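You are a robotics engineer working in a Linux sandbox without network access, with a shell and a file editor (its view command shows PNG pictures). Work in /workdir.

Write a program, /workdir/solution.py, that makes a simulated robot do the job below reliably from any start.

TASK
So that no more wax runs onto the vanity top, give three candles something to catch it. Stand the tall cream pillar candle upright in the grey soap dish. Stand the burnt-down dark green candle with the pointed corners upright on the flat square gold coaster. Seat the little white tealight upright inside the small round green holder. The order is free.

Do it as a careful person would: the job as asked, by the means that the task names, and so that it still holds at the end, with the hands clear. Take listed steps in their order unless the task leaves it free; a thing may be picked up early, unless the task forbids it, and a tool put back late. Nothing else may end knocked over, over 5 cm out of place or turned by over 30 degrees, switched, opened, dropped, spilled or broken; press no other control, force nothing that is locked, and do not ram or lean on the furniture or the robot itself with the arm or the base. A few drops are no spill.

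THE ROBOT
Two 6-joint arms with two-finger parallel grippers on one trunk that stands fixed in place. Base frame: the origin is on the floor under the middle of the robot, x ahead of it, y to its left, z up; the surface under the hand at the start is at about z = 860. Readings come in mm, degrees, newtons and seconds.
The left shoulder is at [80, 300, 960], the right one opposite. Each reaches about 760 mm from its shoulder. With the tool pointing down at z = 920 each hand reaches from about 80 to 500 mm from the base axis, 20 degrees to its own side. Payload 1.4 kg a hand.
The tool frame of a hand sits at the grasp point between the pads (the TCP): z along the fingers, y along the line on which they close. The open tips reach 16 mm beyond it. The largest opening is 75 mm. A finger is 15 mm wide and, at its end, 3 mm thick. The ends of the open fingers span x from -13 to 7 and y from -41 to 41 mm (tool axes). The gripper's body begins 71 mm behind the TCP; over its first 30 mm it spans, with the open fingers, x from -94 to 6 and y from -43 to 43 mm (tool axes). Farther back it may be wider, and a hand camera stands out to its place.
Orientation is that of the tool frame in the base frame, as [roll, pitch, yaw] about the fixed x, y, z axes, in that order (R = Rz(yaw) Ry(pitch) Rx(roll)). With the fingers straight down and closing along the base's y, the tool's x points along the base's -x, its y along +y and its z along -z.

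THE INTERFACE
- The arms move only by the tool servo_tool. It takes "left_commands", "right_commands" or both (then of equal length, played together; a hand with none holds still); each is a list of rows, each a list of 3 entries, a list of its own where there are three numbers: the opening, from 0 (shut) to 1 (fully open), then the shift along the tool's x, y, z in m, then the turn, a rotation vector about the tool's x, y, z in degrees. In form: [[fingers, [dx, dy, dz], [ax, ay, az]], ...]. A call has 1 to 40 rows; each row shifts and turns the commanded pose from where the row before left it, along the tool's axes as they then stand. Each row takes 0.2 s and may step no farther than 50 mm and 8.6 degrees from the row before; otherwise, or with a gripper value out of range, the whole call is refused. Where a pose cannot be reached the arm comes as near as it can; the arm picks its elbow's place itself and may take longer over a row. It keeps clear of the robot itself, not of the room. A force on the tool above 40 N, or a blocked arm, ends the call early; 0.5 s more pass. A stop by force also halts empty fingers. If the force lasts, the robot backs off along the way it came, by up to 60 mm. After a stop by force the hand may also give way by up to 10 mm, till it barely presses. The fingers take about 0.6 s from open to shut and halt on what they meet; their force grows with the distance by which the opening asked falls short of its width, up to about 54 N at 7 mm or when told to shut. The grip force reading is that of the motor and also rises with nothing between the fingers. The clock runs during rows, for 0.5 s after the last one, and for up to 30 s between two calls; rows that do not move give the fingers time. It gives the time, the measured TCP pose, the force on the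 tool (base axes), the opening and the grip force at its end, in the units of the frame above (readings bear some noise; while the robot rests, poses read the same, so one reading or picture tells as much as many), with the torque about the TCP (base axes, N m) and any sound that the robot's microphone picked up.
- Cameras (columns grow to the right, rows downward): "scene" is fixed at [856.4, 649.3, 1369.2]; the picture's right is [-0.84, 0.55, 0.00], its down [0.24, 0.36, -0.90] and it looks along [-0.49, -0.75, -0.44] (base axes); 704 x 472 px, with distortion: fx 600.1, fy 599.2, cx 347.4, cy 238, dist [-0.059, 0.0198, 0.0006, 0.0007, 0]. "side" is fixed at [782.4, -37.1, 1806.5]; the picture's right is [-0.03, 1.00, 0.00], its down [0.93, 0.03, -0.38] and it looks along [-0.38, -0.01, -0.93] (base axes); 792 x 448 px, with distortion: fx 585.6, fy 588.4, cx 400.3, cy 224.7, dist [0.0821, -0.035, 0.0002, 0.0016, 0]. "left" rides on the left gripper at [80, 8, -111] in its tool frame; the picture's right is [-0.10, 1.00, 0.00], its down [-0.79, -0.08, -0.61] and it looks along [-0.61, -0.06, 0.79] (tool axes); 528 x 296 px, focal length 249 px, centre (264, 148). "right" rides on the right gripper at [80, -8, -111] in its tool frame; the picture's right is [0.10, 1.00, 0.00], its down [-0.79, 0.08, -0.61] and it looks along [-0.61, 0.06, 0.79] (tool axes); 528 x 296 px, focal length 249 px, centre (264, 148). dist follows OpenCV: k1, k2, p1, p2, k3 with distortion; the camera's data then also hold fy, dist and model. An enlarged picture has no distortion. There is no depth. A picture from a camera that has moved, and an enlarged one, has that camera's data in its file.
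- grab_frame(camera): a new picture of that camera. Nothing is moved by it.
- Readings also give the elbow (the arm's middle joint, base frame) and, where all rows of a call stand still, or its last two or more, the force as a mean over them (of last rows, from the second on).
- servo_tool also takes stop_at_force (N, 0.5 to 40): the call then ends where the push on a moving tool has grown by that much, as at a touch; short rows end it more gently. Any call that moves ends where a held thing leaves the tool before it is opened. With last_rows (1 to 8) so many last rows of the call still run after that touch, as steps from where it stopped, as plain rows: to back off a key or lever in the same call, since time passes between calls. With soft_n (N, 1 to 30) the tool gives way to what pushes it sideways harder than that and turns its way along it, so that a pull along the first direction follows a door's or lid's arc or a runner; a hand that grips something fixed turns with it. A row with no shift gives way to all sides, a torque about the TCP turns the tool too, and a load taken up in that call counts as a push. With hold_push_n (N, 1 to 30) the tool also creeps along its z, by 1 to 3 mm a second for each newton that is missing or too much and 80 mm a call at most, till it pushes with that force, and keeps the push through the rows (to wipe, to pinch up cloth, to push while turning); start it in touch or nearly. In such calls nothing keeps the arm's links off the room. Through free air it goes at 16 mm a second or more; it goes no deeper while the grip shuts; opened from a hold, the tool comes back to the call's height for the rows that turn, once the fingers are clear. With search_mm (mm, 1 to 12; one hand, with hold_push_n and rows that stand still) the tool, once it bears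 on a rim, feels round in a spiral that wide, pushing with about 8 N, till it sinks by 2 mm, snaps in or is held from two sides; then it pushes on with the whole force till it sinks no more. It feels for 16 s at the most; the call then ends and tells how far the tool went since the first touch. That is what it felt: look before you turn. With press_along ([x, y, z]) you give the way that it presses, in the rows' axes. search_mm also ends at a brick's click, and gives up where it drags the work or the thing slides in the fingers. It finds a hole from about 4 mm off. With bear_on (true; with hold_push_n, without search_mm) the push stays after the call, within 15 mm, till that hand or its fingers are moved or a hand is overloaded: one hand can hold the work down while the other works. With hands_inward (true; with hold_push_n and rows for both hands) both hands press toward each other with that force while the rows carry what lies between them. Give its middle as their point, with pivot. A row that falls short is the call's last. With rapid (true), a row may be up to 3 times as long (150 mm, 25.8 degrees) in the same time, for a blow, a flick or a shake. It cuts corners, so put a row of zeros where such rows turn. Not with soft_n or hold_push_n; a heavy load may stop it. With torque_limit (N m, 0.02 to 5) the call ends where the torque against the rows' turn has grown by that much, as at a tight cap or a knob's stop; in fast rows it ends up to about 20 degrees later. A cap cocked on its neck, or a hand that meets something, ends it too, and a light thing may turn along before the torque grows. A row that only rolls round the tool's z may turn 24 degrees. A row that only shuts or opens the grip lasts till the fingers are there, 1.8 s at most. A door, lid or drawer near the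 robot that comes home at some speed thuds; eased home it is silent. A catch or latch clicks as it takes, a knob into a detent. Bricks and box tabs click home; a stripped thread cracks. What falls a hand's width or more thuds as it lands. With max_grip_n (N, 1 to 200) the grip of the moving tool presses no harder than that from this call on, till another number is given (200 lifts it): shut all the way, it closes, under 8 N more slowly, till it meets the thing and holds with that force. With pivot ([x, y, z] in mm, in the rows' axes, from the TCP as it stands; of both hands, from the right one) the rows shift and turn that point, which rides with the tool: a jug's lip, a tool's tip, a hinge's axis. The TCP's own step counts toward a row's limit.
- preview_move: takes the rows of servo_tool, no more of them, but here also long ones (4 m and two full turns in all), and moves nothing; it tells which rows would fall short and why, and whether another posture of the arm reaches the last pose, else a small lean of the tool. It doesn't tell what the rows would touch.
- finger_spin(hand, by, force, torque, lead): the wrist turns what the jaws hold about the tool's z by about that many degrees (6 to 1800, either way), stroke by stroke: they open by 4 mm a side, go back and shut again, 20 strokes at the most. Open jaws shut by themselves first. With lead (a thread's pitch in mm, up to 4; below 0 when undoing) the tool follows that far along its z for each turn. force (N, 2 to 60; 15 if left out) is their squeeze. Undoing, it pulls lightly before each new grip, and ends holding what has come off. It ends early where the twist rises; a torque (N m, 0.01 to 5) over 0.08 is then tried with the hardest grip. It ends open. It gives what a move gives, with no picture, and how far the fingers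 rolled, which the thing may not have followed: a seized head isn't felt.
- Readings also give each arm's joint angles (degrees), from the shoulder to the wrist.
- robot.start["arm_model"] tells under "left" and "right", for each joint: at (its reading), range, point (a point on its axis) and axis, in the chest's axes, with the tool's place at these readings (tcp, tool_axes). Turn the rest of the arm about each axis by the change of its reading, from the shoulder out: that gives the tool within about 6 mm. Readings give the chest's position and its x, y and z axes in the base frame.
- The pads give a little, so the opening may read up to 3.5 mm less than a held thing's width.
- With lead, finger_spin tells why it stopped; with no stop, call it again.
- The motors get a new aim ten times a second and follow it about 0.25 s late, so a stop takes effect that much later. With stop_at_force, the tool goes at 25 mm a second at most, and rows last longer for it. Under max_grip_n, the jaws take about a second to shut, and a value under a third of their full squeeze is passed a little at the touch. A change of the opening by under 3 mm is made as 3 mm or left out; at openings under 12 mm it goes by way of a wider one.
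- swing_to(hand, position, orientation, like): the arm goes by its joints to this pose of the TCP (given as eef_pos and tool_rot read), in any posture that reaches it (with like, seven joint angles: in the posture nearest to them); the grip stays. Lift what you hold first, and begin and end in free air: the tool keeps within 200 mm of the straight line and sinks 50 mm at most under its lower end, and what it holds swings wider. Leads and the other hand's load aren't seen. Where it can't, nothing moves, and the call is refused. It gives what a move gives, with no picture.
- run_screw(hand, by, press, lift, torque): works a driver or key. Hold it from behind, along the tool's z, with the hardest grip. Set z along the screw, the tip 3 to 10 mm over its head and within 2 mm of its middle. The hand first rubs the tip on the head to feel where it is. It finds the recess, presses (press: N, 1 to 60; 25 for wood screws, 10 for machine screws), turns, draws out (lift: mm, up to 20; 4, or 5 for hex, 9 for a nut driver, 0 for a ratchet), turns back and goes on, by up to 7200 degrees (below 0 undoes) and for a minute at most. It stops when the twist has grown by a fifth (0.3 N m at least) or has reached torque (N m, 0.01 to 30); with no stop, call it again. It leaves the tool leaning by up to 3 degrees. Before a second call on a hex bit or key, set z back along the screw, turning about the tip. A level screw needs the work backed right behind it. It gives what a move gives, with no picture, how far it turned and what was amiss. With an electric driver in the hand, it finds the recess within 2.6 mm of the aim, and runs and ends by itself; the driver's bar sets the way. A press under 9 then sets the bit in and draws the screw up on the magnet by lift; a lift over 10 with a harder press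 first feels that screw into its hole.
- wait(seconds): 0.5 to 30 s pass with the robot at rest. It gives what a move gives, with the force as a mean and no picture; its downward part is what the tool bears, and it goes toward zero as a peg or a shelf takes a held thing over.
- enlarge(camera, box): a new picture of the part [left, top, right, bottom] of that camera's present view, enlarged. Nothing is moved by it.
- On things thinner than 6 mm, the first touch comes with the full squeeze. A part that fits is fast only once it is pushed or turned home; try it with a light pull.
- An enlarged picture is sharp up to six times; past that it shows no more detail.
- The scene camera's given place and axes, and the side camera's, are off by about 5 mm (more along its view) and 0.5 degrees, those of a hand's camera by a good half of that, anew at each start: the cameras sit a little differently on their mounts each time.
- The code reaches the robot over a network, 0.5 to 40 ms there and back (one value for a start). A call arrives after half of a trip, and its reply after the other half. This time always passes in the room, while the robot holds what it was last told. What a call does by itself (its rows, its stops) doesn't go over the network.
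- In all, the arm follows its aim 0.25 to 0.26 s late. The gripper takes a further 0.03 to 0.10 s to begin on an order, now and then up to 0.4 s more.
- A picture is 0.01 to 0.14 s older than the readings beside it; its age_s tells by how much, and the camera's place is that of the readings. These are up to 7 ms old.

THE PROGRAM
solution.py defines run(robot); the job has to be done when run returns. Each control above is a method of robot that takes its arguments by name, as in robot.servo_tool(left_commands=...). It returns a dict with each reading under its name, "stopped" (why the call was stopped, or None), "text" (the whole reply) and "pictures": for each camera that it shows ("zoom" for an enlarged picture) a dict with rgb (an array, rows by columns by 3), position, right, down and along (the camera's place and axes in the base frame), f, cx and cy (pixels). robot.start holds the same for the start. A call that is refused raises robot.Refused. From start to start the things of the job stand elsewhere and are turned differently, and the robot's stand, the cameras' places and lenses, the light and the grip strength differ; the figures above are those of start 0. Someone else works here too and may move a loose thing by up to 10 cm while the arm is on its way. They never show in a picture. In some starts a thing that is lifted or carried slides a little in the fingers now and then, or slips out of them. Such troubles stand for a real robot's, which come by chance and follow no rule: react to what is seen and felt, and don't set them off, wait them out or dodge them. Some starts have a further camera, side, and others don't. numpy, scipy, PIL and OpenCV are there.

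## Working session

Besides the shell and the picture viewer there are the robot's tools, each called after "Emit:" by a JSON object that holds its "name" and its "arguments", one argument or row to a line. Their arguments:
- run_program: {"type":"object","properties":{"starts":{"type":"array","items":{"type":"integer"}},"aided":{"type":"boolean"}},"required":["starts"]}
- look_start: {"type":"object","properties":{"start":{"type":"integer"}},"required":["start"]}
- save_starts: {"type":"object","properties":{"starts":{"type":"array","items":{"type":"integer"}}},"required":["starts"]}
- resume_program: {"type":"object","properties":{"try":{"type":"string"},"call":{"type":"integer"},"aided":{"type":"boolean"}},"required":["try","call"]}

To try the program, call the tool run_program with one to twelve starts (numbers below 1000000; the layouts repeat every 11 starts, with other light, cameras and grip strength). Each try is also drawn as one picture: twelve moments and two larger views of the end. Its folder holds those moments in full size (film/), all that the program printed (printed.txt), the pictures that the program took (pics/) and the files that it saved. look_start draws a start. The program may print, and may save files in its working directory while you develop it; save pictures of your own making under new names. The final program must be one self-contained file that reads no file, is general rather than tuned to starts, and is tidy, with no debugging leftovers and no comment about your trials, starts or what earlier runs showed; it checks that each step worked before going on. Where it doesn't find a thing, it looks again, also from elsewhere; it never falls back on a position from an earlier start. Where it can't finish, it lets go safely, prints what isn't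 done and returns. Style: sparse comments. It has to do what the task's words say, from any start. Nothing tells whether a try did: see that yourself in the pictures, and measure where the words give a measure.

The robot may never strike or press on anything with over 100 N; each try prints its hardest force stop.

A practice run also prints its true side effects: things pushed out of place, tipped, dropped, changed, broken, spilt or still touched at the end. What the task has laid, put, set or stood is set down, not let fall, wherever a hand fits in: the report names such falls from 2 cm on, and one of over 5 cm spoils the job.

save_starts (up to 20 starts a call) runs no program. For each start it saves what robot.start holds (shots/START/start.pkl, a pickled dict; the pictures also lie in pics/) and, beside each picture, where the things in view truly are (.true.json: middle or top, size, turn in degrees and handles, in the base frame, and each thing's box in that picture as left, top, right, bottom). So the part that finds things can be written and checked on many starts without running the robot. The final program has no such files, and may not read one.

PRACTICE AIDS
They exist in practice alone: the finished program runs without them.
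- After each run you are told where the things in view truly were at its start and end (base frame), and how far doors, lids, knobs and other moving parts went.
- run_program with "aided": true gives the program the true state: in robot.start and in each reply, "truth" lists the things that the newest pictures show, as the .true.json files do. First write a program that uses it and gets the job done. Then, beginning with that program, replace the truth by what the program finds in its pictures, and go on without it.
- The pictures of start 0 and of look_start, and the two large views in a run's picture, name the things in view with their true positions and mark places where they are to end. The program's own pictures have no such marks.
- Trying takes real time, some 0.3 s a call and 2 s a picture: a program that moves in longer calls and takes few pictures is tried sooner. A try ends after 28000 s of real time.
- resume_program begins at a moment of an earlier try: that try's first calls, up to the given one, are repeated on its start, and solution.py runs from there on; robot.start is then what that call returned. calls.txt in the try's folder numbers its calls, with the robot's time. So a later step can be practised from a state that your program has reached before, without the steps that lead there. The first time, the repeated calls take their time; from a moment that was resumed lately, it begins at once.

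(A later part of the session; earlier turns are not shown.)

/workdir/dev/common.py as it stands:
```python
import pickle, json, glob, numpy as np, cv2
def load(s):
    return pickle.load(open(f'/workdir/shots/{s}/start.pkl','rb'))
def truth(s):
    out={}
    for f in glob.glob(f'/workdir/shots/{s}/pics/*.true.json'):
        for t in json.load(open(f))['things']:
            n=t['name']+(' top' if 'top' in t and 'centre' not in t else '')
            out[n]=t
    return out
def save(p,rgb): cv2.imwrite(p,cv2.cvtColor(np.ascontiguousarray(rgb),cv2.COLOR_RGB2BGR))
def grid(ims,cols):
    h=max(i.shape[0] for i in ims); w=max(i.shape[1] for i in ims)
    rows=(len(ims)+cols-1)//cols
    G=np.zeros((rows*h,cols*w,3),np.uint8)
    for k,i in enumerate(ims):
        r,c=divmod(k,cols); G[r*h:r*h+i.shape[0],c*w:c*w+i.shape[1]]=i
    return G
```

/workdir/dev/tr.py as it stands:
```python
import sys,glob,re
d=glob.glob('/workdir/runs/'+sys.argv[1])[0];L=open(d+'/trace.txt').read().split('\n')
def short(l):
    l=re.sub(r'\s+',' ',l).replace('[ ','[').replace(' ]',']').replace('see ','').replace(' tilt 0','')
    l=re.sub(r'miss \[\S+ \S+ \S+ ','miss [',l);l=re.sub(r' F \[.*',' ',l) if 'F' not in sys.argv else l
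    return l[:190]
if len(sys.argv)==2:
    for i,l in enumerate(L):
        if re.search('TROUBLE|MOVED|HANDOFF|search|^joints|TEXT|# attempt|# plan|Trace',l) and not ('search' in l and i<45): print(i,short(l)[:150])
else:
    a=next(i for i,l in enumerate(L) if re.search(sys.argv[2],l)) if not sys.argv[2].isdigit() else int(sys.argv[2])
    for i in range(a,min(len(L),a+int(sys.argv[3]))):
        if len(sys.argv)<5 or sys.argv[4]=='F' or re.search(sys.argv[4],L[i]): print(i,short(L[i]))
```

```bash
cd /workdir/dev; for s in 22 23 27 31 26 28; do echo == $s; python tr.py 013_start$s | grep -v "^[0-9]* joints\|# attempt" | cut -c1-125; grep -c "# lower" ../runs/013_start$s/trace.txt; done
```

```text
== 22
31 # plan left -22.198323992562223 51
38  t19 c17 pillar scene q1.00 c1.00 k0.9 ok MOVED [630.7 7.7 860.1] yaw1 lean0.0 d55.2 err [-4.3 -8.2 0.6] 
44  t24 c20 pillar left q0.80 c0.88 k0.9 ok HANDOFF [630.9 10.3 859.9] yaw-6 lean0.1 d0.0 err [-4.1 -5.7 0.4] H [-1.3 0.7 3.9
45 # TROUBLE the pillar candle is no longer where it was
68 # plan left -26.873545712051097 51
79  t43 c34 green left q0.76 c0.93 k0.7 ok HANDOFF [648.2 -137.3 860.1] yaw-1 lean0.2 d0.0 err [-1.9 -5.3 0.1] H [-1.5 0.9 3.
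167 # plan right -2.298236390115518 38
178  t92 c102 green right q0.88 c1.00 k0.9 ok HANDOFF [649. -134.9 860.] yaw-1 lean0.2 d0.1 err [-1.1 -2.9 -0.] H [-0.5 0.3 1
187  t95 c111 green right q0.94 c1.00 k1.0 ok HANDOFF [648.9 -134.9 860.] yaw-1 lean0.2 d0.0 err [-1.2 -3. -0.] H [-0.8 0.6 1
206  t104 c125 coaste right q1.00 c0.49 k0.8 ok HANDOFF [589. -273.6 859.8] yaw0 lean0.2 d0.1 err [-1. -3.6 -0.2] H [0.5 0.3 
259 # plan right 1.4377590815624302 24
3
== 23
31 # plan left -19.49624213507561 33
106  t58 c71 pillar scene q0.96 c0.69 k0.9 ok HANDOFF [546.3 310.5 895.9] yaw20 lean2.1 d5.5 err [-0.4 1.1 0.4] tilt 2 
119  t61 c82 pillar scene q0.93 c0.69 k0.9 ok HANDOFF [540.8 303. 866.3] yaw19 lean1.7 d8.8 err [-1.3 -0.4 -3.2] tilt 1 
122  t64 c83 soap d left q1.00 c0.35 k1.0 ok HANDOFF [543.4 307.6 860.] yaw87 lean0.2 d0.0 err [0.5 1.6 0.] H [1.3 0.8 0.6 -0
156  t80 c111 pillar scene q0.95 c0.70 k0.9 ok HANDOFF [541.8 304. 866.6] yaw19 lean1.6 d9.4 err [-1.4 -0.6 -3.] tilt 1 
159  t83 c112 soap d left q1.00 c0.33 k1.0 ok HANDOFF [543.4 307.3 860.] yaw87 lean0.2 d0.0 err [0.5 1.3 0.] H [1.3 0.8 0.6 -
188 # plan right -0.3478444181797826 38
221  search coaster scene False
223  search coaster left True
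227  search coaster scene False
229  search coaster left True
343 # plan left -40.20486265126312 30
395  t200 c261 tealig left q0.60 c0.97 k0.7 FAIL MOVED [491.2 98.7 904.8] yaw14 lean0.2 d0.0 err [-2.8 0.7 -0.7] tilt 3 
6
== 27
33 # plan left -14.256869266973327 39
48  t25 c26 pillar left q0.71 c1.00 k0.9 ok HANDOFF [621. 157.8 860.1] yaw-1 lean0.1 d0.2 err [-3.9 -0.3 0.6] H [0. -1.3 0.2 
130 # plan right -0.4393593110076104 38
148  t76 c95 green right q0.95 c1.00 k0.9 ok HANDOFF [598.9 -29. 860.] yaw0 lean0.1 d0.0 err [-1.1 3. -0.] H [-5.6 0.2 6.1 0.
177  search coaster scene False
179  search coaster left True
183  search coaster scene False
185  search coaster left True
253 # plan left -30.22390095808498 15
354  t170 c233 tealig left q1.00 c1.00 k1.0 ok HANDOFF [377.5 87.9 868.9] yaw-3 lean0.2 d0.1 err [-1.5 -0.1 1.4] H [1.1 -1.1 
3
== 31
37 # plan left -6.677786993932328 39
63  t38 c29 pillar left q0.77 c1.00 k0.9 ok HANDOFF [634.6 231.6 860.3] yaw2 lean0.1 d0.0 err [-0.4 1.6 0.8] H [0.1 0.7 -0.2 
153 # plan left 4.595778027086148 54
172  t100 c97 green left q0.80 c1.00 k0.9 ok HANDOFF [647.7 20.6 860.1] yaw-0 lean0.1 d0.0 err [-2.3 2.7 0.1] H [-3.8 3.2 1.4
195  t109 c115 coaste left q1.00 c0.41 k0.9 ok HANDOFF [588.2 -120.3 859.8] yaw90 lean0.2 d0.0 err [-1.8 -0.3 -0.2] H [-0.8 2
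262  t146 c155 green side q0.63 c1.00 k0.8 FAIL MOVED [589.1 -123.1 862.1] yaw-13 lean1.7 d0.0 err [-1.7 -0.2 0.1] 
269 # plan left -49.04174115705857 33
327  t186 c198 tealig left q0.70 c0.93 k0.7 ok MOVED [482.7 9.6 896.5] yaw13 lean15.2 d7.0 err [6.8 -0.9 -3.3] tilt 1 H [-0.5
331  t188 c201 tealig left q0.93 c0.97 k0.5 ok MOVED [480.6 51.4 898.3] yaw13 lean11.5 d5.1 err [-0.1 -0.5 -1.4] tilt 15 H [-
364  t205 c221 holder left q0.98 c0.81 k1.0 ok HANDOFF [490.9 92. 860.2] yaw-2 lean0.1 d0.1 err [0.9 9. 0.2] H [0.1 2.5 -0.1 
368  t206 c224 holder scene q0.99 c1.00 k1.0 ok MOVED [487.5 84.4 860.2] yaw-1 lean0.1 d8.4 err [-2.5 1.4 0.2] 
3
== 26
36 # plan left -4.90620448438326 48
179 # plan right 8.976483503487813 44
214  t121 c132 green right q0.80 c0.92 k0.9 ok MOVED [647.8 -36. 866.4] yaw1 lean1.9 d7.0 err [-3. -3.6 1.3] tilt 1 H [-2. 2.
307 # plan right 23.433906799727875 27
3
== 28
35 # plan left -15.52654252257593 33
62  t31 c37 soap d scene q0.91 c1.00 k0.9 ok MOVED [507.9 231.3 859.9] yaw4 lean0.1 d51.2 err [-1.1 0.3 -0.1] 
136 # plan right 2.5361997126544793 38
167  search coaster scene False
169  search coaster left True
173  search coaster scene False
175  search coaster left True
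234 # plan right 17.529778291414814 15
3
```

```bash
cd /workdir/dev; python tr.py 013_start31 316 56 F| cut -c1-165 | grep -v "side\|scene.* ok \["; echo; python tr.py 013_start23 104 60 F | cut -c1-150 | grep -v "soap d scene\|pillar left"
```

```text
318  c189 227s mv l n4 at [456.8 -59.8 916.5] miss [-0.2 0.3 1.2] sag [-0.1 -0.1 -0.3] gap 36.9 14.2 F [4.4, -4.4, 1.5]
319  t180 c190 tealig left q0.95 c1.00 k0.3 ok [462.3 -64.4 895.3] yaw5 lean0.3 d0.1 err [-0.7 1.5 -1.2] H [-0.5 3.3 -0.3 12.2 8.7 4.]
322  c193 230s mv l n4 at [463.3 -22.2 917.4] miss [-0.8 -0.6 0.4] sag [-0.2 -0. -0.4] gap 36.9 13.6 F [4.3, -4.6, -0.2]
323  t183 c194 tealig left q0.95 c1.00 k0.3 ok [469. -26.1 896.5] yaw8 lean0.2 d0.5 err [-1. 1.9 -1.] tilt 1 H [-0.5 3.3 -0.3 12.1 8.4 3.9]
326  c197 232s mv l n4 at [470.7 16.4 918.3] miss [-0.8 -0.4 -0.2] sag [-0.1 -0.3 -0.2] gap 36.9 14.0 F [4.2, -3.9, 0.0]
327  t186 c198 tealig left q0.70 c0.93 k0.7 ok MOVED [482.7 9.6 896.5] yaw13 lean15.2 d7.0 err [6.8 -0.9 -3.3] tilt 1 H [-0.5 3.3 -0.3 12. 8.1 3.7]
328  t187 c198 holder left q0.91 c0.57 k1.0 ok [491.4 91.4 860.2] yaw-1 lean0.1 d0.5 err [-2.6 0.4 0.2] H [-0.4 3.4 -0.4 10.6 6.2 1.9]
329  c199 236s mv l n8 at [460.1 21.5 915.3] miss [0.1 0.8 0.1] sag [-0.1 -0.1 -0.5] gap 36.9 14.1 F [3.7, -2.9, -0.5]
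330  c200 237s mv l n4 at [467.5 57.3 918.6] miss [0.6 -1.2 1.7] sag [-0.1 0.1 -0.6] gap 36.9 14.0 F [3.5, -3.5, 0.1]
331  t188 c201 tealig left q0.93 c0.97 k0.5 ok MOVED [480.6 51.4 898.3] yaw13 lean11.5 d5.1 err [-0.1 -0.5 -1.4] tilt 15 H [-0.5 3.5 0. 11.7 5. 1.4]
332  t189 c201 holder left q0.83 c0.97 k0.9 ok [491.2 91.4 860.2] yaw-1 lean0.1 d0.2 err [-2.8 0.4 0.2] H [-0.3 4. -0.1 11.5 4.7 1.9]
333  c202 241s mv l n7 at [475.1 57.4 920.7] miss [-0.1 0.5 -1.] sag [0.1 -0.5 -0.] gap 36.9 14.2 F [-3.7, 1.8, -1.4]
334  c203 242s mv l n4 at [484.1 92.8 925.7] miss [1.8 -2.5 2.3] sag [-0. -0.2 0.1] gap 36.9 13.9 F [3.5, -1.7, -0.3]
335  t190 c204 tealig left q0.88 c1.00 k0.7 ok [493.1 88.5 903.4] yaw21 lean0.3 d0.9 err [-1. -0.5 -2.1] tilt 5 H [-0.3 4. -0.4 10.5 5.4 2.]
336  t191 c204 holder left q0.98 c0.88 k1.0 ok [490.9 91.6 860.2] yaw-1 lean0.1 d0.4 err [-3.1 0.6 0.2] H [-0.2 3.5 -0.4 10.3 5.4 0.4]
337 # line_up left tealight 19.450070173346223
340  t194 c206 tealig left q0.86 c1.00 k0.7 ok [490.2 89.2 906.2] yaw20 lean1.2 d0.7 err [-3.9 0.3 0.7] tilt 5 H [0.1 3.3 -0.3 10.6 5.1 -0.8]
341  t195 c206 holder left q0.98 c0.88 k1.0 ok [490.6 91.4 860.2] yaw-1 lean0.1 d0.1 err [-3.4 0.4 0.2] H [0. 3.1 -0.3 10.6 5.1 -0.6]
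342  c207 246s mv l n6 at [481.5 95.3 913.7] miss [-1.5 0.3 -1.9] sag [0.1 -0.6 0.3] gap 36.9 14.3 F [-1.1, 0.5, 1.0]
343  c208 247s mv l n3 at [482.8 94.9 916.6] miss [-0.2 -0.1 1.1] sag [0.1 -0.5 0.1] gap 36.9 14.4 F [-0.7, 0.7, -0.2]
346  t198 c210 tealig left q0.79 c1.00 k0.6 ok [490.7 91.3 895.5] yaw19 lean0.2 d0.4 err [-4.3 0.3 0.] tilt 4 H [0.3 3. -0.3 10.3 4.9 -0.9]
347  t199 c210 holder left q0.88 c0.80 k1.0 ok [490.6 91.4 860.2] yaw-1 lean0.1 d0.2 err [-3.5 0.4 0.2] H [0.2 2.9 -0.2 10.5 5.2 -0.8]
348 # lower left [490.6 91.4 882.5]
349  c211 250s mv l n4 at [482.9 95.6 912.9] miss [0. 0.6 0.9] sag [0.2 -0.6 0.1] gap 36.9 13.9 F [-0.4, 0.4, 1.6]
350  c212 252s mv l n2 at [483. 95.1 908.2] miss [0.2 0. 0.3] sag [0.2 -0.5 0.] gap 36.9 14.0 F [-0.5, 0.8, 2.3]
351  c213 253s mv l n2 at [483.1 94.6 903.7] miss [0.3 -0.5 0.5] sag [0.1 -0.3 -0.2] gap 36.9 14.3 F [-0.4, 1.1, 1.9]
354  t202 c215 tealig left q0.95 c1.00 k0.6 ok [491.9 91.3 882.1] yaw20 lean2.7 d1.0 err [-4.4 -0.4 -0.4] tilt 4 H [0.4 2.9 -0.3 10.6 5.9 -0.]
355  t203 c215 holder left q0.83 c0.72 k1.0 ok [490.6 91.4 860.2] yaw-2 lean0.1 d0.2 err [-3.4 0.4 0.2] H [0.5 2.9 -0.3 10.2 6.6 -0.4]
356 # let_go left tealight
357 # withdraw left tealight
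358  c216 255s mv l n1 at [484.6 96. 903.7] miss [1.7 1. 0.5] sag [0.1 -0. -0.1] gap 58.0 0.0 F [-0.5, 0.0, 1.1]
359  c217 257s mv l n5 at [484.9 96.6 912.] miss [0.3 0.6 -3.7] sag [-0.3 -0. -0.] gap 58.0 0.1 F [0.4, -0.1, -2.6]
360  c218 259s mv l n3 at [478.2 99. 932.4] miss [1. -0.9 0.9] sag [-0.2 -0.1 0.2] gap 58.0 0.0 F [1.5, -0.4, -1.2]
361  c219 260s mv l n3 at [469.6 103. 951.1] miss [0.1 -0.1 -0.1] sag [-0. -0.4 0.5] gap 58.0 0.1 F [1.2, 0.5, -2.1]
362  c220 262s mv l n3 at [462.4 107. 970.5] miss [0.6 0.6 -0.2] sag [0.1 -0.6 0.7] gap 58.0 0.0 F [-0.8, -0.7, -2.1]
363  t204 c221 tealig left q1.00 c0.51 k0.9 ok [488.6 82.6 868.3] yaw20 lean0.6 d10.2 err [-1.5 -0.4 0.8] H [0.4 2.9 -0.3 9.6 7. -0.4]
364  t205 c221 holder left q0.98 c0.81 k1.0 ok HANDOFF [490.9 92. 860.2] yaw-2 lean0.1 d0.1 err [0.9 9. 0.2] H [0.1 2.5 -0.1 10.6 15.6 0.1]
365  c222 264s mv l n1 at [465.5 116.3 970.9] miss [3.7 10. 0.2] sag [0.1 -0.5 0.4] gap 75.0 0.0 F [1.8, -0.7, -1.7]
366 # park left
367  c223 267s mv l n10 at [297.3 325.4 1075.9] miss [-2.7 -4.6 5.9] sag [0. -0.4 0.1] gap 75.0 0.0 F [0.7, -0.5, -2.8]
368  t206 c224 holder scene q0.99 c1.00 k1.0 ok MOVED [487.5 84.4 860.2] yaw-1 lean0.1 d8.4 err [-2.5 1.4 0.2] 

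104  c69 69s mv l n1 at [544.7 307.4 966.2] miss [1.1 -0.3 -0.5] sag [-1.8 -1. -1.8] gap 63.2 59.4 F [5.7, 0.3, -3.1]
105  c70 70s mv l n1 at [543.4 307.7 967.6] miss [-0.2 0. 0.9] sag [-1.6 -1.2 -1.8] gap 63.2 59.3 F [5.5, 0.2, -3.6]
106  t58 c71 pillar scene q0.96 c0.69 k0.9 ok HANDOFF [546.3 310.5 895.9] yaw20 lean2.1 d5.5 err [-0.4 1.1 0.4] tilt 2 
109  c73 72s mv l n4 at [544. 307.4 968.8] miss [0.3 -0.4 2.1] sag [-1.5 -1.2 -1.7] gap 63.2 59.6 F [-3.7, 0.0, -4.7]
110 # lower left [543.3 307.5 869.]
111  c74 74s mv l n3 at [543.8 307.8 964.4] miss [0.1 0. 0.6] sag [-1.5 -1.1 -1.8] gap 63.2 58.6 F [-5.0, -1.2, -3.5]
112  c75 75s mv l n1 at [544.3 307.1 963.7] miss [0.6 -0.7 4.3] sag [-1.5 -0.5 -2.3] gap 63.2 58.9 F [1.8, -0.4, -2.0]
113  c76 76s mv l n2 at [542.7 307.4 957.7] miss [-1. -0.4 -1.] sag [-1.5 -0.7 -2.2] gap 63.2 58.9 F [0.5, -0.2, -2.6]
114  c77 78s mv l n3 at [543.6 307.2 952.5] miss [-0.1 -0.6 -0.2] sag [-1.5 -0.8 -2.] gap 63.2 58.7 F [0.9, -0.3, -1.8]
115  c78 79s mv l n3 at [543.2 307.5 949.2] miss [-0.5 -0.3 1.7] sag [-1.4 -0.7 -2.2] gap 63.2 58.8 F [1.6, -1.0, -0.8]
116  c79 80s mv l n2 at [543.3 307.7 949.] miss [-0.4 -0.1 4.8] sag [-1.2 -0.2 -2.9] gap 63.2 59.3 F [2.3, -0.8, 4.7]
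117  c80 82s mv l n2 at [543.4 306.8 948.8] miss [-0.3 -1. 4.8] sag [-1. 0.1 -3.3] gap 63.2 58.4 F [3.9, -0.2, 4.7]
118  c81 83s mv l n2 at [543.5 307.7 948.7] miss [-0.2 -0.1 4.9] sag [-0.7 0.4 -3.6] gap 63.2 59.2 F [3.6, -0.5, 6.0]
119  t61 c82 pillar scene q0.93 c0.69 k0.9 ok HANDOFF [540.8 303. 866.3] yaw19 lean1.7 d8.8 err [-1.3 -0.4 -3.2] tilt 1 
122  t64 c83 soap d left q1.00 c0.35 k1.0 ok HANDOFF [543.4 307.6 860.] yaw87 lean0.2 d0.0 err [0.5 1.6 0.] H [1.3 0.8 0.6 -0.3 2.6 -2.3]
123  c84 87s mv l n8 at [544.3 306.8 963.5] miss [0.5 -0.6 0.2] sag [-1.7 -0.7 -1.9] gap 63.2 59.2 F [3.4, -0.3, -4.8]
124  c85 89s mv l n3 at [544.1 306.6 972.] miss [0.3 -0.8 -2.4] sag [-1.7 -1.2 -1.5] gap 63.2 59.1 F [0.7, 0.4, -6.3]
125 # carry left pillar candle [543.4 307.6 898.5]
126  c86 90s mv l n1 at [544.5 306.5 981.8] miss [0.4 -0.1 -0.2] sag [-1.7 -1.4 -1.3] gap 63.2 59.5 F [-2.2, 0.8, -6.5]
129  c89 92s mv l n1 at [543.8 307.1 984.6] miss [-0. -0.7 2.1] sag [-1.7 -1. -1.7] gap 63.2 59.0 F [4.4, 0.2, -3.6]
132  c92 94s mv l n2 at [542.6 307.5 975.3] miss [-1.4 -0.3 -0.3] sag [-1.7 -0.8 -2.1] gap 63.2 59.1 F [2.0, 0.2, -1.4]
135 # line_up left pillar candle 19.114546645296162
136  t71 c95 pillar scene q0.92 c0.74 k0.9 ok [541.2 307.6 892.4] yaw19 lean1.1 d2.2 err [0.9 2.5 -0.1] tilt 1 
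139  c97 96s mv l n3 at [543.8 307.3 972.7] miss [-0.1 -0.4 -0.3] sag [-1.8 -0.7 -2.2] gap 63.2 59.1 F [6.2, 0.6, -3.6]
140  t74 c98 pillar scene q1.00 c0.72 k0.9 ok [542.4 307.6 890.7] yaw19 lean1.1 d1.2 err [-0.6 1. 0.2] tilt 2 
143  c100 99s mv l n3 at [544.5 308. 974.4] miss [0.3 0.3 1.5] sag [-1.5 -1. -1.9] gap 63.2 58.9 F [-6.0, -0.7, -5.8]
144  t77 c101 pillar scene q1.00 c0.70 k0.9 ok [544.9 307.2 894.2] yaw20 lean1.0 d1.6 err [-0. 1.7 0.7] tilt 1 
147 # lower left [543.4 307.3 869.]
148  c103 101s mv l n2 at [543.6 307.2 971.2] miss [-0.5 -0.6 1.2] sag [-1.4 -1. -1.9] gap 63.2 59.1 F [-4.7, 0.1, -4.0]
149  c104 102s mv l n3 at [544. 308.5 967.8] miss [-0.1 0.8 1.6] sag [-1.4 -0.9 -2.1] gap 63.2 59.1 F [0.0, -1.4, -2.4]
150  c105 103s mv l n1 at [543.6 307.6 963.] miss [-0.5 -0.2 0.2] sag [-1.4 -1. -2.] gap 63.2 59.0 F [1.2, 0.2, -1.8]
151  c106 105s mv l n3 at [544. 307.8 957.6] miss [-0.1 0. -0.4] sag [-1.3 -1.1 -1.9] gap 63.2 59.2 F [-4.5, -0.2, -4.1]
152  c107 106s mv l n2 at [545.1 307.6 956.1] miss [1. -0.2 3.6] sag [-1.3 -0.8 -2.1] gap 63.2 58.7 F [2.1, -0.6, 0.1]
153  c108 108s mv l n2 at [544.9 307.8 956.] miss [0.9 0. 4.9] sag [-1.2 -0.4 -2.3] gap 63.2 59.3 F [3.3, -0.8, 1.8]
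154  c109 109s mv l n2 at [544.7 307.7 955.8] miss [0.7 -0. 4.8] sag [-0.9 -0.4 -2.3] gap 63.2 59.1 F [0.0, 0.1, 0.8]
155  c110 110s mv l n2 at [544.8 307.3 955.7] miss [0.8 -0.5 4.9] sag [-0.5 -0.3 -2.3] gap 63.2 59.7 F [1.0, 0.5, 1.5]
156  t80 c111 pillar scene q0.95 c0.70 k0.9 ok HANDOFF [541.8 304. 866.6] yaw19 lean1.6 d9.4 err [-1.4 -0.6 -3.] tilt 1 
159  t83 c112 soap d left q1.00 c0.33 k1.0 ok HANDOFF [543.4 307.3 860.] yaw87 lean0.2 d0.0 err [0.5 1.3 0.] H [1.3 0.8 0.6 -0.7 3. -2.3]
160 # let_go left pillar candle
161 # withdraw left pillar candle
162  c113 113s mv l n3 at [545.1 307.7 956.9] miss [0.3 -0.1 -0.1] sag [-0. -0. -0.] gap 63.2 58.6 F [0.0, 0.0, -0.5]
163  c114 114s mv l n1 at [545.1 307.7 956.9] miss [0.3 -0.1 -0.1] sag [-0. -0. -0.] gap 75.2 0.1 F [-0.5, 0.9, 0.0]
```

```bash
cd /workdir/dev; python - <<'E'
from obsv import *
ims=[]
for run,idx in (('013_start31',(183,186,188,190,198,202)),('013_start23',(58,61,80,200)),('013_start27',(25,76)),('013_start31',(38,146)),('013_start22',(24,43))):
    T=pickle.load(open(f'/workdir/runs/{run}/tiles.pkl','rb'));ims+=[cv2.imdecode(T[i],1) for i in idx]
save('/tmp/a.png',grid(ims,8))
E
```

```text
(no output)
```

View /tmp/a.png

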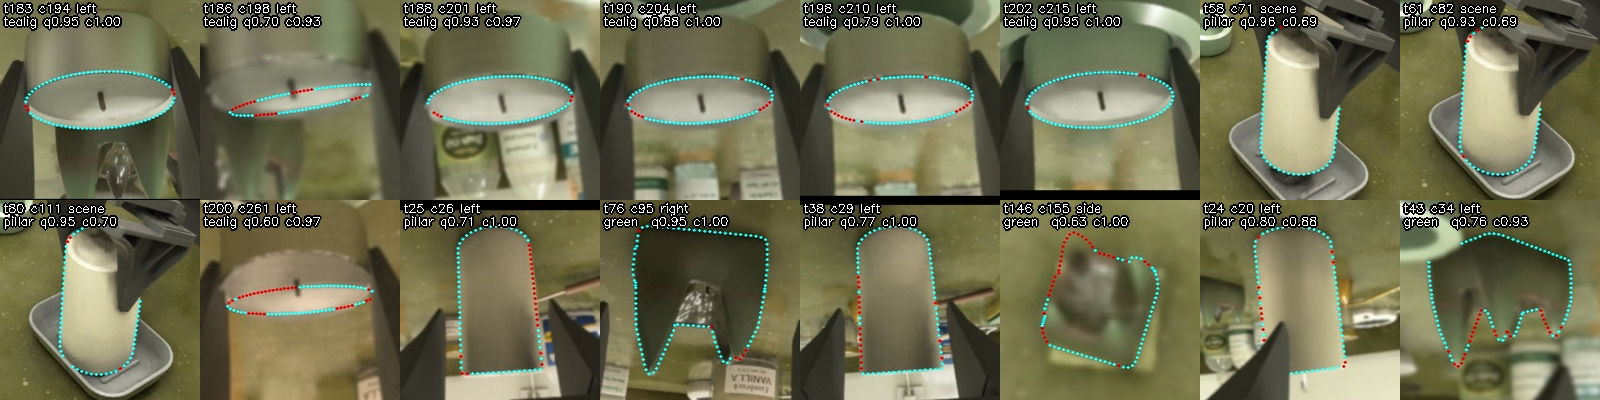

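```bash
cd /workdir; ls; cat src/a_vision.py
```

```text
__pycache__
dev
pics
runs
shots
solution.py
src
src_v1
src_v2
start0
"""Stand three candles in their catchers.

Known shapes are fitted to outlines in the pictures. One Kalman filter holds the poses of the
things, the cameras and the hands, so that each look also corrects the arms' readings.
Lengths are in mm, angles in degrees; poses are 4 x 4 matrices.
"""
import itertools
from collections import namedtuple

import cv2
import numpy as np
from scipy.spatial import ConvexHull

TABLE = 860.0
AREA = np.array([[240.0, -450.0], [790.0, 520.0]])
HANDS = ("left", "right")
UP = np.array([0.0, 0.0, 1.0])
norm = np.linalg.norm


# ---------------------------------------------------------------- geometry

def rot(vector):
    return cv2.Rodrigues(np.radians(np.asarray(vector, float)))[0]


def turn_of(R):
    return np.degrees(cv2.Rodrigues(np.ascontiguousarray(R[:3, :3]))[0].ravel())


def frame(R, p):
    T = np.eye(4)
    T[:3, :3], T[:3, 3] = R, p
    return T


def inverse(T):
    return frame(T[:3, :3].T, -T[:3, :3].T @ T[:3, 3])


def apply(T, points):
    return points @ T[:3, :3].T + T[:3, 3]


def nudge(T, step):
    """Turn a pose about its own origin by step[:3] and shift it by step[3:], in its parent's axes."""
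    return frame(rot(step[:3]) @ T[:3, :3], T[:3, 3] + step[3:])


def step_between(A, B):
    return np.r_[turn_of(B[:3, :3] @ A[:3, :3].T), B[:3, 3] - A[:3, 3]]


def shifted(T, shift):
    return frame(T[:3, :3], T[:3, 3] + shift)


def lean_of(T):
    return np.degrees(np.arccos(np.clip(T[2, 2], -1, 1)))


def heading(vector):
    return np.degrees(np.arctan2(vector[1], vector[0]))


def wrap(angle, period=360):
    return (angle + period / 2) % period - period / 2


def tool_pose(reply, hand):
    roll, pitch, yaw = reply[hand + "_tool_rot"]
    return frame(rot([0, 0, yaw]) @ rot([0, pitch, 0]) @ rot([roll, 0, 0]), reply[hand + "_eef_pos"])


def camera_pose(picture):
    u, _, vt = np.linalg.svd(np.array([picture[k] for k in ("right", "down", "along")], float).T)
    return frame(u @ vt, picture["position"])


# ---------------------------------------------------------------- shapes

def ring(a, b, corner, z, n=12):
    """Points round a level rectangle of half sides a and b with rounded corners."""
    arcs = []
    for k, (sx, sy) in enumerate([(1, 1), (-1, 1), (-1, -1), (1, -1)]):
        t = np.radians(90 * k + np.linspace(0, 90, n + 1))
        arcs.append(np.c_[sx * (a - corner) + corner * np.cos(t),
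                          sy * (b - corner) + corner * np.sin(t), np.full(n + 1, z)])
    return np.vstack(arcs)


def circle(radius, z, n=12):
    return ring(radius, radius, radius, z, n)


def box(xs, ys, zs):
    return np.array(list(itertools.product(xs, ys, zs)), float)


def wall(*rings):
    """Convex pieces of the hollow body that lies between these rings."""
    loops = np.stack(rings, 1)
    return [np.vstack(pair) for pair in zip(loops, np.roll(loops, -1, 0)) if norm(pair[0] - pair[1]) > 1]


def burnt_candle():
    """A square body with wax run down one face and a pointed horn at each corner."""
    parts = [np.vstack([ring(29.2, 29, 6, 0.6, 3), ring(29.4, 29.1, 6, 12, 3), ring(27.3, 27.6, 1.8, 24.2, 3)]),
             np.vstack([box((-9.3, 13.9), (-31.7,), (0.6, 12.5)), box((-9.3, 13.9), (-27,), (0.6, 22.5))])]
    for sides, foot, waist, radius, tip, height in (((1, 1), (12, 18.1), (20.7, 18.7), 6.6, (20.3, 18.2), 46.2),
                                                    ((-1, 1), (16.7, 13), (19.3, 19.9), 6.5, (18.5, 18.2), 53.7),
                                                    ((-1, -1), (22.6, 19.1), (19.6, 18.1), 8, (19, 18.4), 62.9),
                                                    ((1, -1), (10.8, 13.1), (20.3, 19.9), 3.9, (21.5, 20), 40.1)):
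        half = np.array(foot) / 2
        parts.append(np.vstack([ring(*half, 2, 23.7, 2) + [*(27.7 - half), 0],
                                circle(radius, (23.7 + height) / 2, 2) + [*waist, 0],
                                circle(2.2, height - 2, 2) + [*tip, 0],
                                circle(0.8, height, 2) + [*tip, 0]]) * [*sides, 1])
    return [part + [0, 1.3, 0] for part in parts]


class Shape:
    """Convex parts whose joint outline shows in a picture, and convex solids that hide other things.

    colour gives the log-odds that a pixel is this thing's, as a quadratic in the picture's tones.
    period is the turn after which it looks the same (0: round); slack is the model's error.
    """

    def __init__(self, parts, colour, period=0, slack=0.3, solids=None):
        self.parts, self.colour, self.period, self.slack = parts, colour, period, slack
        self.solids = parts if solids is None else solids
        self.planes = [ConvexHull(s).equations for s in self.solids]
        self.own_planes = [ConvexHull(p).equations for p in parts] if len(parts) > 1 else []
        self.points = np.vstack(self.solids)
        self.radius = norm(self.points[:, :2], axis=1).max()
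        self.height = self.points[:, 2].max()
        seen = np.vstack(parts)
        self.middle = (seen.min(0) + seen.max(0)) / 2

    def squeezed(self, axis, share):
        squeeze = np.eye(3) - share * np.outer(axis, axis)
        return Shape([p @ squeeze for p in self.parts], self.colour, self.period, self.slack,
                     [s @ squeeze for s in self.solids])


def fingers(gap):
    tip = np.vstack([box((-5.7, 6.7), (0, 2.7), (15.7,)), box((-25.4, 6.7), (0, 7.4), (-11.4,))])
    root = np.vstack([tip[4:], box((-80, 6.4), (6, 26), (-55,))])
    parts = [(p + [0, gap / 2, 0]) * [1, side, 1] for side in (1, -1) for p in (tip, root)]
    body = box((-94, 12), (-70, 70), (-55, -101))
    return Shape(parts, (-7.7, -9.5, -0.8, 9.9, -5.5, -0.6, -0.8, -5.2, -0.8, -3.4), solids=parts + [body])


SHAPES = {
    "pillar candle": Shape(
        [np.vstack([circle(33.2, 0), circle(34.1, 1), circle(34.1, 114.1), circle(33, 115.3)])],
        (-7.3, 0.9, -12.3, 11.4, -0.6, 1.4, 1.7, -5.1, 5.5, -3.6),
        solids=[np.vstack([circle(34, 0, 4), circle(34, 115.5, 4)])]),
    "soap dish": Shape(
        [np.vstack([ring(53.9, 36.5, 24.5, 2.6), ring(59.3, 40.8, 25, 14), ring(62.2, 44.6, 25, 23.4)])],
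        (-8.4, -9.9, 2.1, 11.5, -4.3, 0.1, 3.7, -8.6, 1.3, -2.7), period=180, slack=0.5,
        solids=wall(ring(53, 35, 22.7, 0, 2), ring(62.3, 44.8, 25, 23.5, 2), ring(59, 41.5, 22, 23.5, 2))),
    "green candle": Shape(
        burnt_candle(),
        (-5.2, -20.6, 2.1, 11.0, -11.4, 2.4, 10.7, -0.5, -1.2, -4.2), period=360, slack=0.7),
    "coaster": Shape(
        [box((-32, 32), (-32, 32), (2,))],
        (-5.2, 17.2, 0.8, -0.4, 0.0, 1.2, 0.7, -11.0, 3.4, -3.5), period=90,
        solids=[box((-32, 32), (-32, 32), (0, 2))]),
    "tealight": Shape(
        [circle(19, 16)],
        (-10.8, -1.0, -0.3, 10.4, 0.7, 2.4, 1.8, -6.0, 0.6, -2.3),
        solids=[np.vstack([circle(19, 0, 4), circle(19, 16, 4)])]),
    "holder": Shape(
        [np.vstack([circle(28.5, 1.4), circle(29, 2.4), circle(30, 26)])],
        (-8.2, -2.8, 13.4, 7.2, -4.7, -2.7, 5.6, -5.4, 0.9, -3.3), slack=0.4,
        solids=wall(circle(29, 0, 3), circle(29.9, 26, 3), circle(22.3, 26, 3), circle(22, 0, 3))),
}


def ray_hits(eye, points, planes, limit):
    """Whether the rays from eye enter a convex solid before limit times their way to the points."""
    start = planes[:, :3] @ eye + planes[:, 3]
    rate = (points - eye) @ planes[:, :3].T
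    t = -start / np.where(abs(rate) < 1e-9, 1e-9, rate)
    enter = np.where(rate < 0, t, 0).max(1)
    return enter < np.minimum(np.where(rate >= 0, t, np.inf).min(1), limit)


# ---------------------------------------------------------------- pictures

def sample(image, pixels):
    grid = (pixels.reshape(-1, pixels.shape[-2], 2) - 0.5).astype(np.float32)
    values = cv2.remap(image, grid, None, cv2.INTER_LINEAR, borderMode=cv2.BORDER_REPLICATE)
    return values.reshape(pixels.shape[:-1] + image.shape[2:])


class View:
    """One picture with its lens. Points are given in the camera's axes."""

    def __init__(self, camera, picture):
        self.camera = camera
        self.focal = np.array([picture["f"], picture.get("fy", picture["f"])], float)
        self.centre = np.array([picture["cx"], picture["cy"]], float)
        self.distortion = picture.get("dist", (0, 0, 0, 0, 0))
        rgb = np.asarray(picture["rgb"], np.float32)
        self.size = np.array(rgb.shape[1::-1])
        self.rgb = cv2.GaussianBlur(rgb, (0, 0), 0.8)
        red, green, blue = np.moveaxis(np.log(self.rgb + 8), 2, 0)
        tones = np.dstack([green, green - red, blue - (red + green) / 2])
        olive = (tones[..., 2] < -0.33) & (abs(tones[..., 1]) < 0.25) & (green < 5.2)
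        # Tones are brightness, greenness and blueness against the top's; clipped white has no cast.
        self.tones = tones - (np.median(tones[olive], 0) if olive.mean() > 0.03 else (4.8, -0.02, -0.48))
        self.tones[self.rgb.min(2) > 240] = 0.7, 0.02, 0.46

    def pixels(self, points):
        x, y = np.moveaxis(np.clip(points[..., :2] / np.maximum(points[..., 2:], 1), -3, 3), -1, 0)
        k1, k2, p1, p2, _ = self.distortion
        r2 = x * x + y * y
        k = 1 + k1 * np.minimum(r2, 1) + k2 * np.minimum(r2, 1) ** 2
        bent = np.stack([x * k + 2 * p1 * x * y + p2 * (r2 + 2 * x * x),
                         y * k + 2 * p2 * x * y + p1 * (r2 + 2 * y * y)], -1)
        return bent * self.focal + self.centre

    def shows(self, pixels, margin=3):
        return ((pixels > margin) & (pixels < self.size - margin)).all(-1)

    def likeness(self, shape):
        terms = itertools.combinations_with_replacement([1, *np.moveaxis(self.tones * (1, 10, 5), 2, 0)], 2)
        odds = sum(weight * a * b for weight, (a, b) in zip(shape.colour, terms))
        return (0.5 + 0.5 * np.tanh(odds / 2)).astype(np.float32)

    def outline(self, shape, pose, count):
        """Points on the shape's outline, in its own axes, and their outward normals in the picture."""
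        eye = inverse(pose)[:3, 3]
        points, normals = [], []
        for index, part in enumerate(shape.parts):
            flat = self.pixels(apply(pose, part))
            order = cv2.convexHull(flat.astype(np.float32), returnPoints=False)[:, 0]
            corners = part[order]
            sides = np.roll(flat[order], -1, 0) - flat[order]
            lengths = norm(sides, axis=1) + 1e-9
            ends = np.cumsum(lengths)
            if index == 0:
                spacing = ends[-1] / count
            along = np.arange(spacing / 2, ends[-1], spacing)
            k = np.searchsorted(ends, along)
            share = 1 - (ends[k] - along) / lengths[k]
            on = corners[k] + share[:, None] * (np.roll(corners, -1, 0)[k] - corners[k])
            out = sides[k, ::-1] * [1, -1] / lengths[k, None]
            beside = on + np.c_[out, np.zeros(len(k))] @ pose[:3, :3] * 0.3
            free = np.ones(len(k), bool)
            for other, planes in enumerate(shape.own_planes):
                if other != index:
                    free &= ~ray_hits(eye, beside, planes, np.inf)
            points.append(on[free])
            normals.append(out[free])
        return np.vstack(points), np.vstack(normals)

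    def edges(self, like, pixels, normals, reach, scale):
        """The most likely edge along each normal: its offset in pixels, and how clear it is (0 to 1)."""
        offsets = np.linspace(-reach, reach, 2 * int(max(12, 1.5 * reach)) + 1)
        n = normals[:, None]
        line = pixels[:, None] + offsets[:, None] * n
        half, side = max(0.7, 0.25 * scale), max(2.0, 0.8 * scale)
        inner, outer = sample(self.rgb, line - half * n), sample(self.rgb, line + half * n)
        jump = norm(inner - outer, axis=-1)
        contrast = jump / ((inner + outer).mean(-1) / 2 + 40)
        fits = (0.1 + sample(like, line - side * n)) * (1.15 - sample(like, line + side * n))
        peak = np.zeros_like(jump, bool)
        peak[:, 1:-1] = (jump[:, 1:-1] > jump[:, :-2]) & (jump[:, 1:-1] >= jump[:, 2:])
        score = peak * np.sqrt(np.minimum(contrast, 0.5)) * fits * np.exp(-0.5 * (offsets / reach) ** 2)
        rows, k = np.arange(len(line)), score.argmax(1).clip(1, len(offsets) - 2)
        a, b, c = jump[rows, k - 1], jump[rows, k], jump[rows, k + 1]
        fine = np.clip((c - a) / (2 * np.maximum(2 * b - a - c, 1e-6)), -0.5, 0.5)
        clear = peak[rows, k] * np.clip(contrast[rows, k] / 0.06 - 0.5, 0, 1) * np.minimum(1, 7 * fits[rows, k])
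        return offsets[k] + fine * (offsets[1] - offsets[0]), clear


# ---------------------------------------------------------------- estimation

# Spreads of a pose: turn about x, y, z, then shift along them.
STANDING = np.array([0.15, 0.15, 20, 25, 25, 0.25])
MOVED = np.array([0, 0, 90, 80, 80, 0])
SET_DOWN = np.array([4, 4, 6, 10, 10, 3])
GRIPPED = np.array([1.5, 1.5, 2, 1.5, 1, 1.5])
SLID = np.array([3, 10, 3, 10, 1.5, 10])
ASTRAY = np.array([1.5, 1.5, 1.5, 8, 8, 8])
BLUR = np.array([0.3, 0.3, 0.4, 0.3, 0.3, 0.3])
NONE = np.zeros(6)

Match = namedtuple("Match", "names step points normals targets weights scale quality cover colour")


class Belief:
    """Poses with one joint covariance. A hand's pose is the error of its reading, in the tool's axes."""

    def __init__(self, names):
        self.slot = {name: 6 * k + np.arange(6) for k, name in enumerate(names)}
        self.cov = np.zeros((6 * len(names),) * 2)
        self.pose, self.parent, self.reading, self.slopes, self.mount = {}, {}, {}, {}, {}
        self.shapes = dict(SHAPES)

    def put(self, name, pose, spread, parent=None):
        self.cov[self.slot[name], :] = self.cov[:, self.slot[name]] = 0
        self.pose[name], self.parent[name] = pose, parent
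        self.loosen(name, spread)

    def loosen(self, name, spread):
        self.cov[self.slot[name], self.slot[name]] += np.square(spread)

    def read(self, hand, pose, slopes):
        """Take in a hand's reading; slopes tell how errors of its six joints displace the tool there."""
        step = step_between(self.reading.get(hand, pose), pose)
        change, joints = slopes - self.slopes.get(hand, 0), hand + " joints"
        spread = np.eye(len(self.cov))
        spread[np.ix_(self.slot[hand], self.slot[joints])] = change
        self.cov = spread @ self.cov @ spread.T
        self.pose[hand] = nudge(self.pose[hand], change @ step_between(np.eye(4), self.pose[joints]))
        self.loosen(hand, np.sqrt(norm(step[:3]) / 30 + norm(step[3:]) / 200) * np.repeat([0.5, 2.0], 3))
        self.reading[hand], self.slopes[hand] = pose, slopes

    def world(self, name, steps=None):
        pose = self.pose[name]
        if steps and name in steps:
            step = steps[name].copy()
            if name in SHAPES and not SHAPES[name].period:
                step[:3] -= pose[:3, 2] * (step[:3] @ pose[:3, 2])
            pose = nudge(pose, step)
        if name in self.reading:
            return self.reading[name] @ pose
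        return self.world(self.parent[name], steps) @ pose if self.parent[name] else pose

    def eye(self, camera, steps=None):
        return self.world(camera, steps) @ self.mount.get(camera, np.eye(4))

    def seen_from(self, camera, names, step=NONE):
        """The pose of names[0] in the camera's axes, once the names are nudged by step."""
        steps = dict(zip(names, step.reshape(-1, 6)))
        return inverse(self.eye(camera, steps)) @ self.world(names[0], steps)

    def prior(self, names, loose, spread):
        """The covariance of these poses as one picture shows them, with one of them loosened."""
        index = np.concatenate([self.slot[name] for name in names])
        more = [np.square(spread) * (name == loose) + np.square(BLUR) * (name == names[0]) for name in names]
        return self.cov[np.ix_(index, index)] + np.diag(np.concatenate(more))

    def hidden(self, name, camera, points):
        """Which points, in the camera's axes, lie behind another thing or a hand."""
        eye = self.eye(camera)
        out = np.zeros(len(points), bool)
        for other, shape in self.shapes.items():
            if other != name and other in self.pose:
                local = inverse(self.world(other)) @ eye
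                ends = apply(local, points)
                limit = 1 - 2 / norm(points, axis=1)
                for planes in shape.planes:
                    out |= ray_hits(local[:3, 3], ends, planes, limit)
        return out

    def solve(self, view, match, prior, step, rounds, softness=None):
        """Gauss-Newton steps on matched edges; gives the step, its covariance and the cost."""
        def offsets(s):
            pose = self.seen_from(view.camera, match.names, s)
            return ((view.pixels(apply(pose, match.points)) - match.targets) * match.normals).sum(1)

        slack = self.shapes[match.names[0]].slack * match.scale
        sigma = np.hypot(0.6 * slack, 0.3)
        # The last unknown is the outline's common offset, by which blur and model errors swell it.
        stiffness = np.linalg.inv(np.pad(prior, (0, 1)) + np.diag(np.r_[0 * step, (0.5 * sigma) ** 2]))
        x = np.r_[step, 0]
        for _ in range(rounds):
            now = offsets(x[:-1])
            slope = np.array([(offsets(x[:-1] + e) - now) / 1e-3 for e in np.eye(len(step)) * 1e-3]
                             + [np.ones(len(now))]).T
            now = now + x[-1]
            weights = match.weights / sigma ** 2 / (1 + (now / (softness or 1.5 * sigma)) ** 2)
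            cov = np.linalg.inv(stiffness + slope.T @ (slope * weights[:, None]))
            x = x - cov @ (stiffness @ x + slope.T @ (weights * now))
        cost = x @ stiffness @ x + match.weights @ ((offsets(x[:-1]) + x[-1]) / sigma).clip(-6, 6) ** 2
        return x[:-1], cov[:-1, :-1], cost

    def match(self, name, view, like, start, freedom):
        """Draw the shape's outline onto the edges, beginning at the step start."""
        shape = self.shapes[name]
        names = list(dict.fromkeys(filter(None, (name, self.parent[name], view.camera))))
        prior = self.prior(names, name, freedom)
        step = np.pad(start, (0, len(prior) - len(start)))
        for reach in (6, 4.2, 3, 1.8, 1.2, 0.9, None):
            pose = self.seen_from(view.camera, names, step)
            if apply(pose, np.vstack(shape.parts))[:, 2].min() < 20:
                return None
            scale = view.focal[0] / apply(pose, shape.middle)[2]
            tolerance = np.hypot(1.3 * shape.slack * scale, 0.6)
            span = max(reach * scale, 2 * tolerance) if reach else 4 * tolerance
            points, normals = view.outline(shape, pose, 80)
            total = len(points)
            pixels = view.pixels(apply(pose, points))
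            visible = view.shows(pixels) & ~self.hidden(name, view.camera, apply(pose, points))
            if name not in SHAPES:
                visible &= points[:, 2] > -45
            if visible.sum() < 0.25 * total:
                return None
            points, normals, pixels = points[visible], normals[visible], pixels[visible]
            offsets, clear = view.edges(like, pixels, normals, span, scale)
            colour = sample(like, pixels - max(2.5, 2.5 * scale) * normals).mean()
            good = clear * (abs(offsets) < tolerance)
            match = Match(names, step, points, normals, pixels + offsets[:, None] * normals,
                          (clear if reach else clear * (abs(offsets) < 2 * tolerance)) * 14 / total,
                          scale, good.mean(), len(points) / total, colour)
            if reach:
                step = self.solve(view, match, prior, step, 2, 0.3 * span)[0]
        return match

    def explain(self, view, match):
        """What to loosen so that a match fits: nothing, a hand's pose, or the thing's."""
        name = match.names[0]
        options = [(0, None, NONE), (25, name, SLID if self.parent[name] else MOVED)]
        options += [(10, hand, ASTRAY) for hand in HANDS if hand in match.names]
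        costs = [odds + self.solve(view, match, self.prior(match.names, loose, spread), match.step, 5, 1e3)[2]
                 for odds, loose, spread in options]
        return options[np.argmin(costs)][1:]

    def absorb(self, view, match, loose=None, spread=NONE):
        prior = self.prior(match.names, loose, spread)
        step = self.solve(view, match, prior, match.step, 5, 1e3)[0]
        step, cov, _ = self.solve(view, match, prior, step, 2)
        if loose:
            self.loosen(loose, spread)
        gain = self.cov[:, np.concatenate([self.slot[name] for name in match.names])] @ np.linalg.inv(prior)
        self.cov = self.cov - gain @ (prior - cov) @ gain.T
        self.cov = (self.cov + self.cov.T) / 2
        change = gain @ step
        self.pose = {name: nudge(pose, change[self.slot[name]]) for name, pose in self.pose.items()}

    def covered(self, name, view):
        """A mask of the pixels that the hands and what they hold take up."""
        mask = np.zeros(view.size[::-1], np.float32)
        for other, shape in self.shapes.items():
            if other != name and self.parent.get(other):
                pose = inverse(self.eye(view.camera)) @ self.world(other)
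                for solid in shape.solids:
                    if apply(pose, solid)[:, 2].min() > 0:
                        hull = cv2.convexHull(view.pixels(apply(pose, solid)).astype(np.float32))
                        cv2.fillConvexPoly(mask, hull.astype(np.int32), 1)
        return mask

    def scan(self, name, view, like, area, rotations, height, count):
        """The poses over an area of the top at which the shape's outline best parts its colour from others."""
        shape, to_camera = self.shapes[name], inverse(self.eye(view.camera))
        free = 1 - self.covered(name, view)

        def best_near(centre, R, pitch):
            spots = box(np.arange(-6, 7) * pitch, np.arange(-6, 7) * pitch, (0,)) + centre
            middles = apply(to_camera, spots + R @ shape.middle)
            keep = view.shows(view.pixels(middles), -20) & (middles[:, 2] > shape.radius + 40)
            keep &= ((spots[:, :2] >= area[0]) & (spots[:, :2] <= area[1])).all(1)
            if not keep.any():
                return -1, None
            spots, gap = spots[keep], max(2.0, 0.8 * pitch * view.focal[0] / middles[keep, 2].mean())
            points, normals = view.outline(shape, to_camera @ frame(R, spots.mean(0)), 32)
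            pixels = view.pixels(apply(to_camera, spots[:, None] + points @ R.T))
            inner, outer = pixels - gap * normals, pixels + gap * normals
            weights = view.shows(pixels) * sample(free, inner) * sample(free, outer)
            core = sample(like, 0.6 * pixels + 0.4 * pixels.mean(1, keepdims=True))
            gains = 0.7 * sample(like, inner) + 0.3 * core - sample(like, outer)
            scores = (weights * gains).sum(1) / np.maximum(weights.sum(1), 0.6 * len(points))
            return scores.max(), frame(R, spots[scores.argmax()])

        def distinct(found, most):
            poses = []
            for score, pose in sorted(found, key=lambda f: -f[0]):
                if score > 0.1 and len(poses) < most and all(
                        norm(s[3:]) > 15 or norm(s[:3]) > 40 for s in (step_between(pose, p) for p in poses)):
                    poses.append(pose)
            return poses

        pitch = 3 + shape.radius / 12
        tiles = itertools.product(*(np.arange(a + 6 * pitch, b + 6 * pitch, 13 * pitch) for a, b in area.T))
        rough = distinct([best_near((x, y, height), rotations[0], pitch) for x, y in tiles], count)
        return distinct([best_near(pose[:3, 3], R, 0.45 * pitch) for pose in rough for R in rotations], count)
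```

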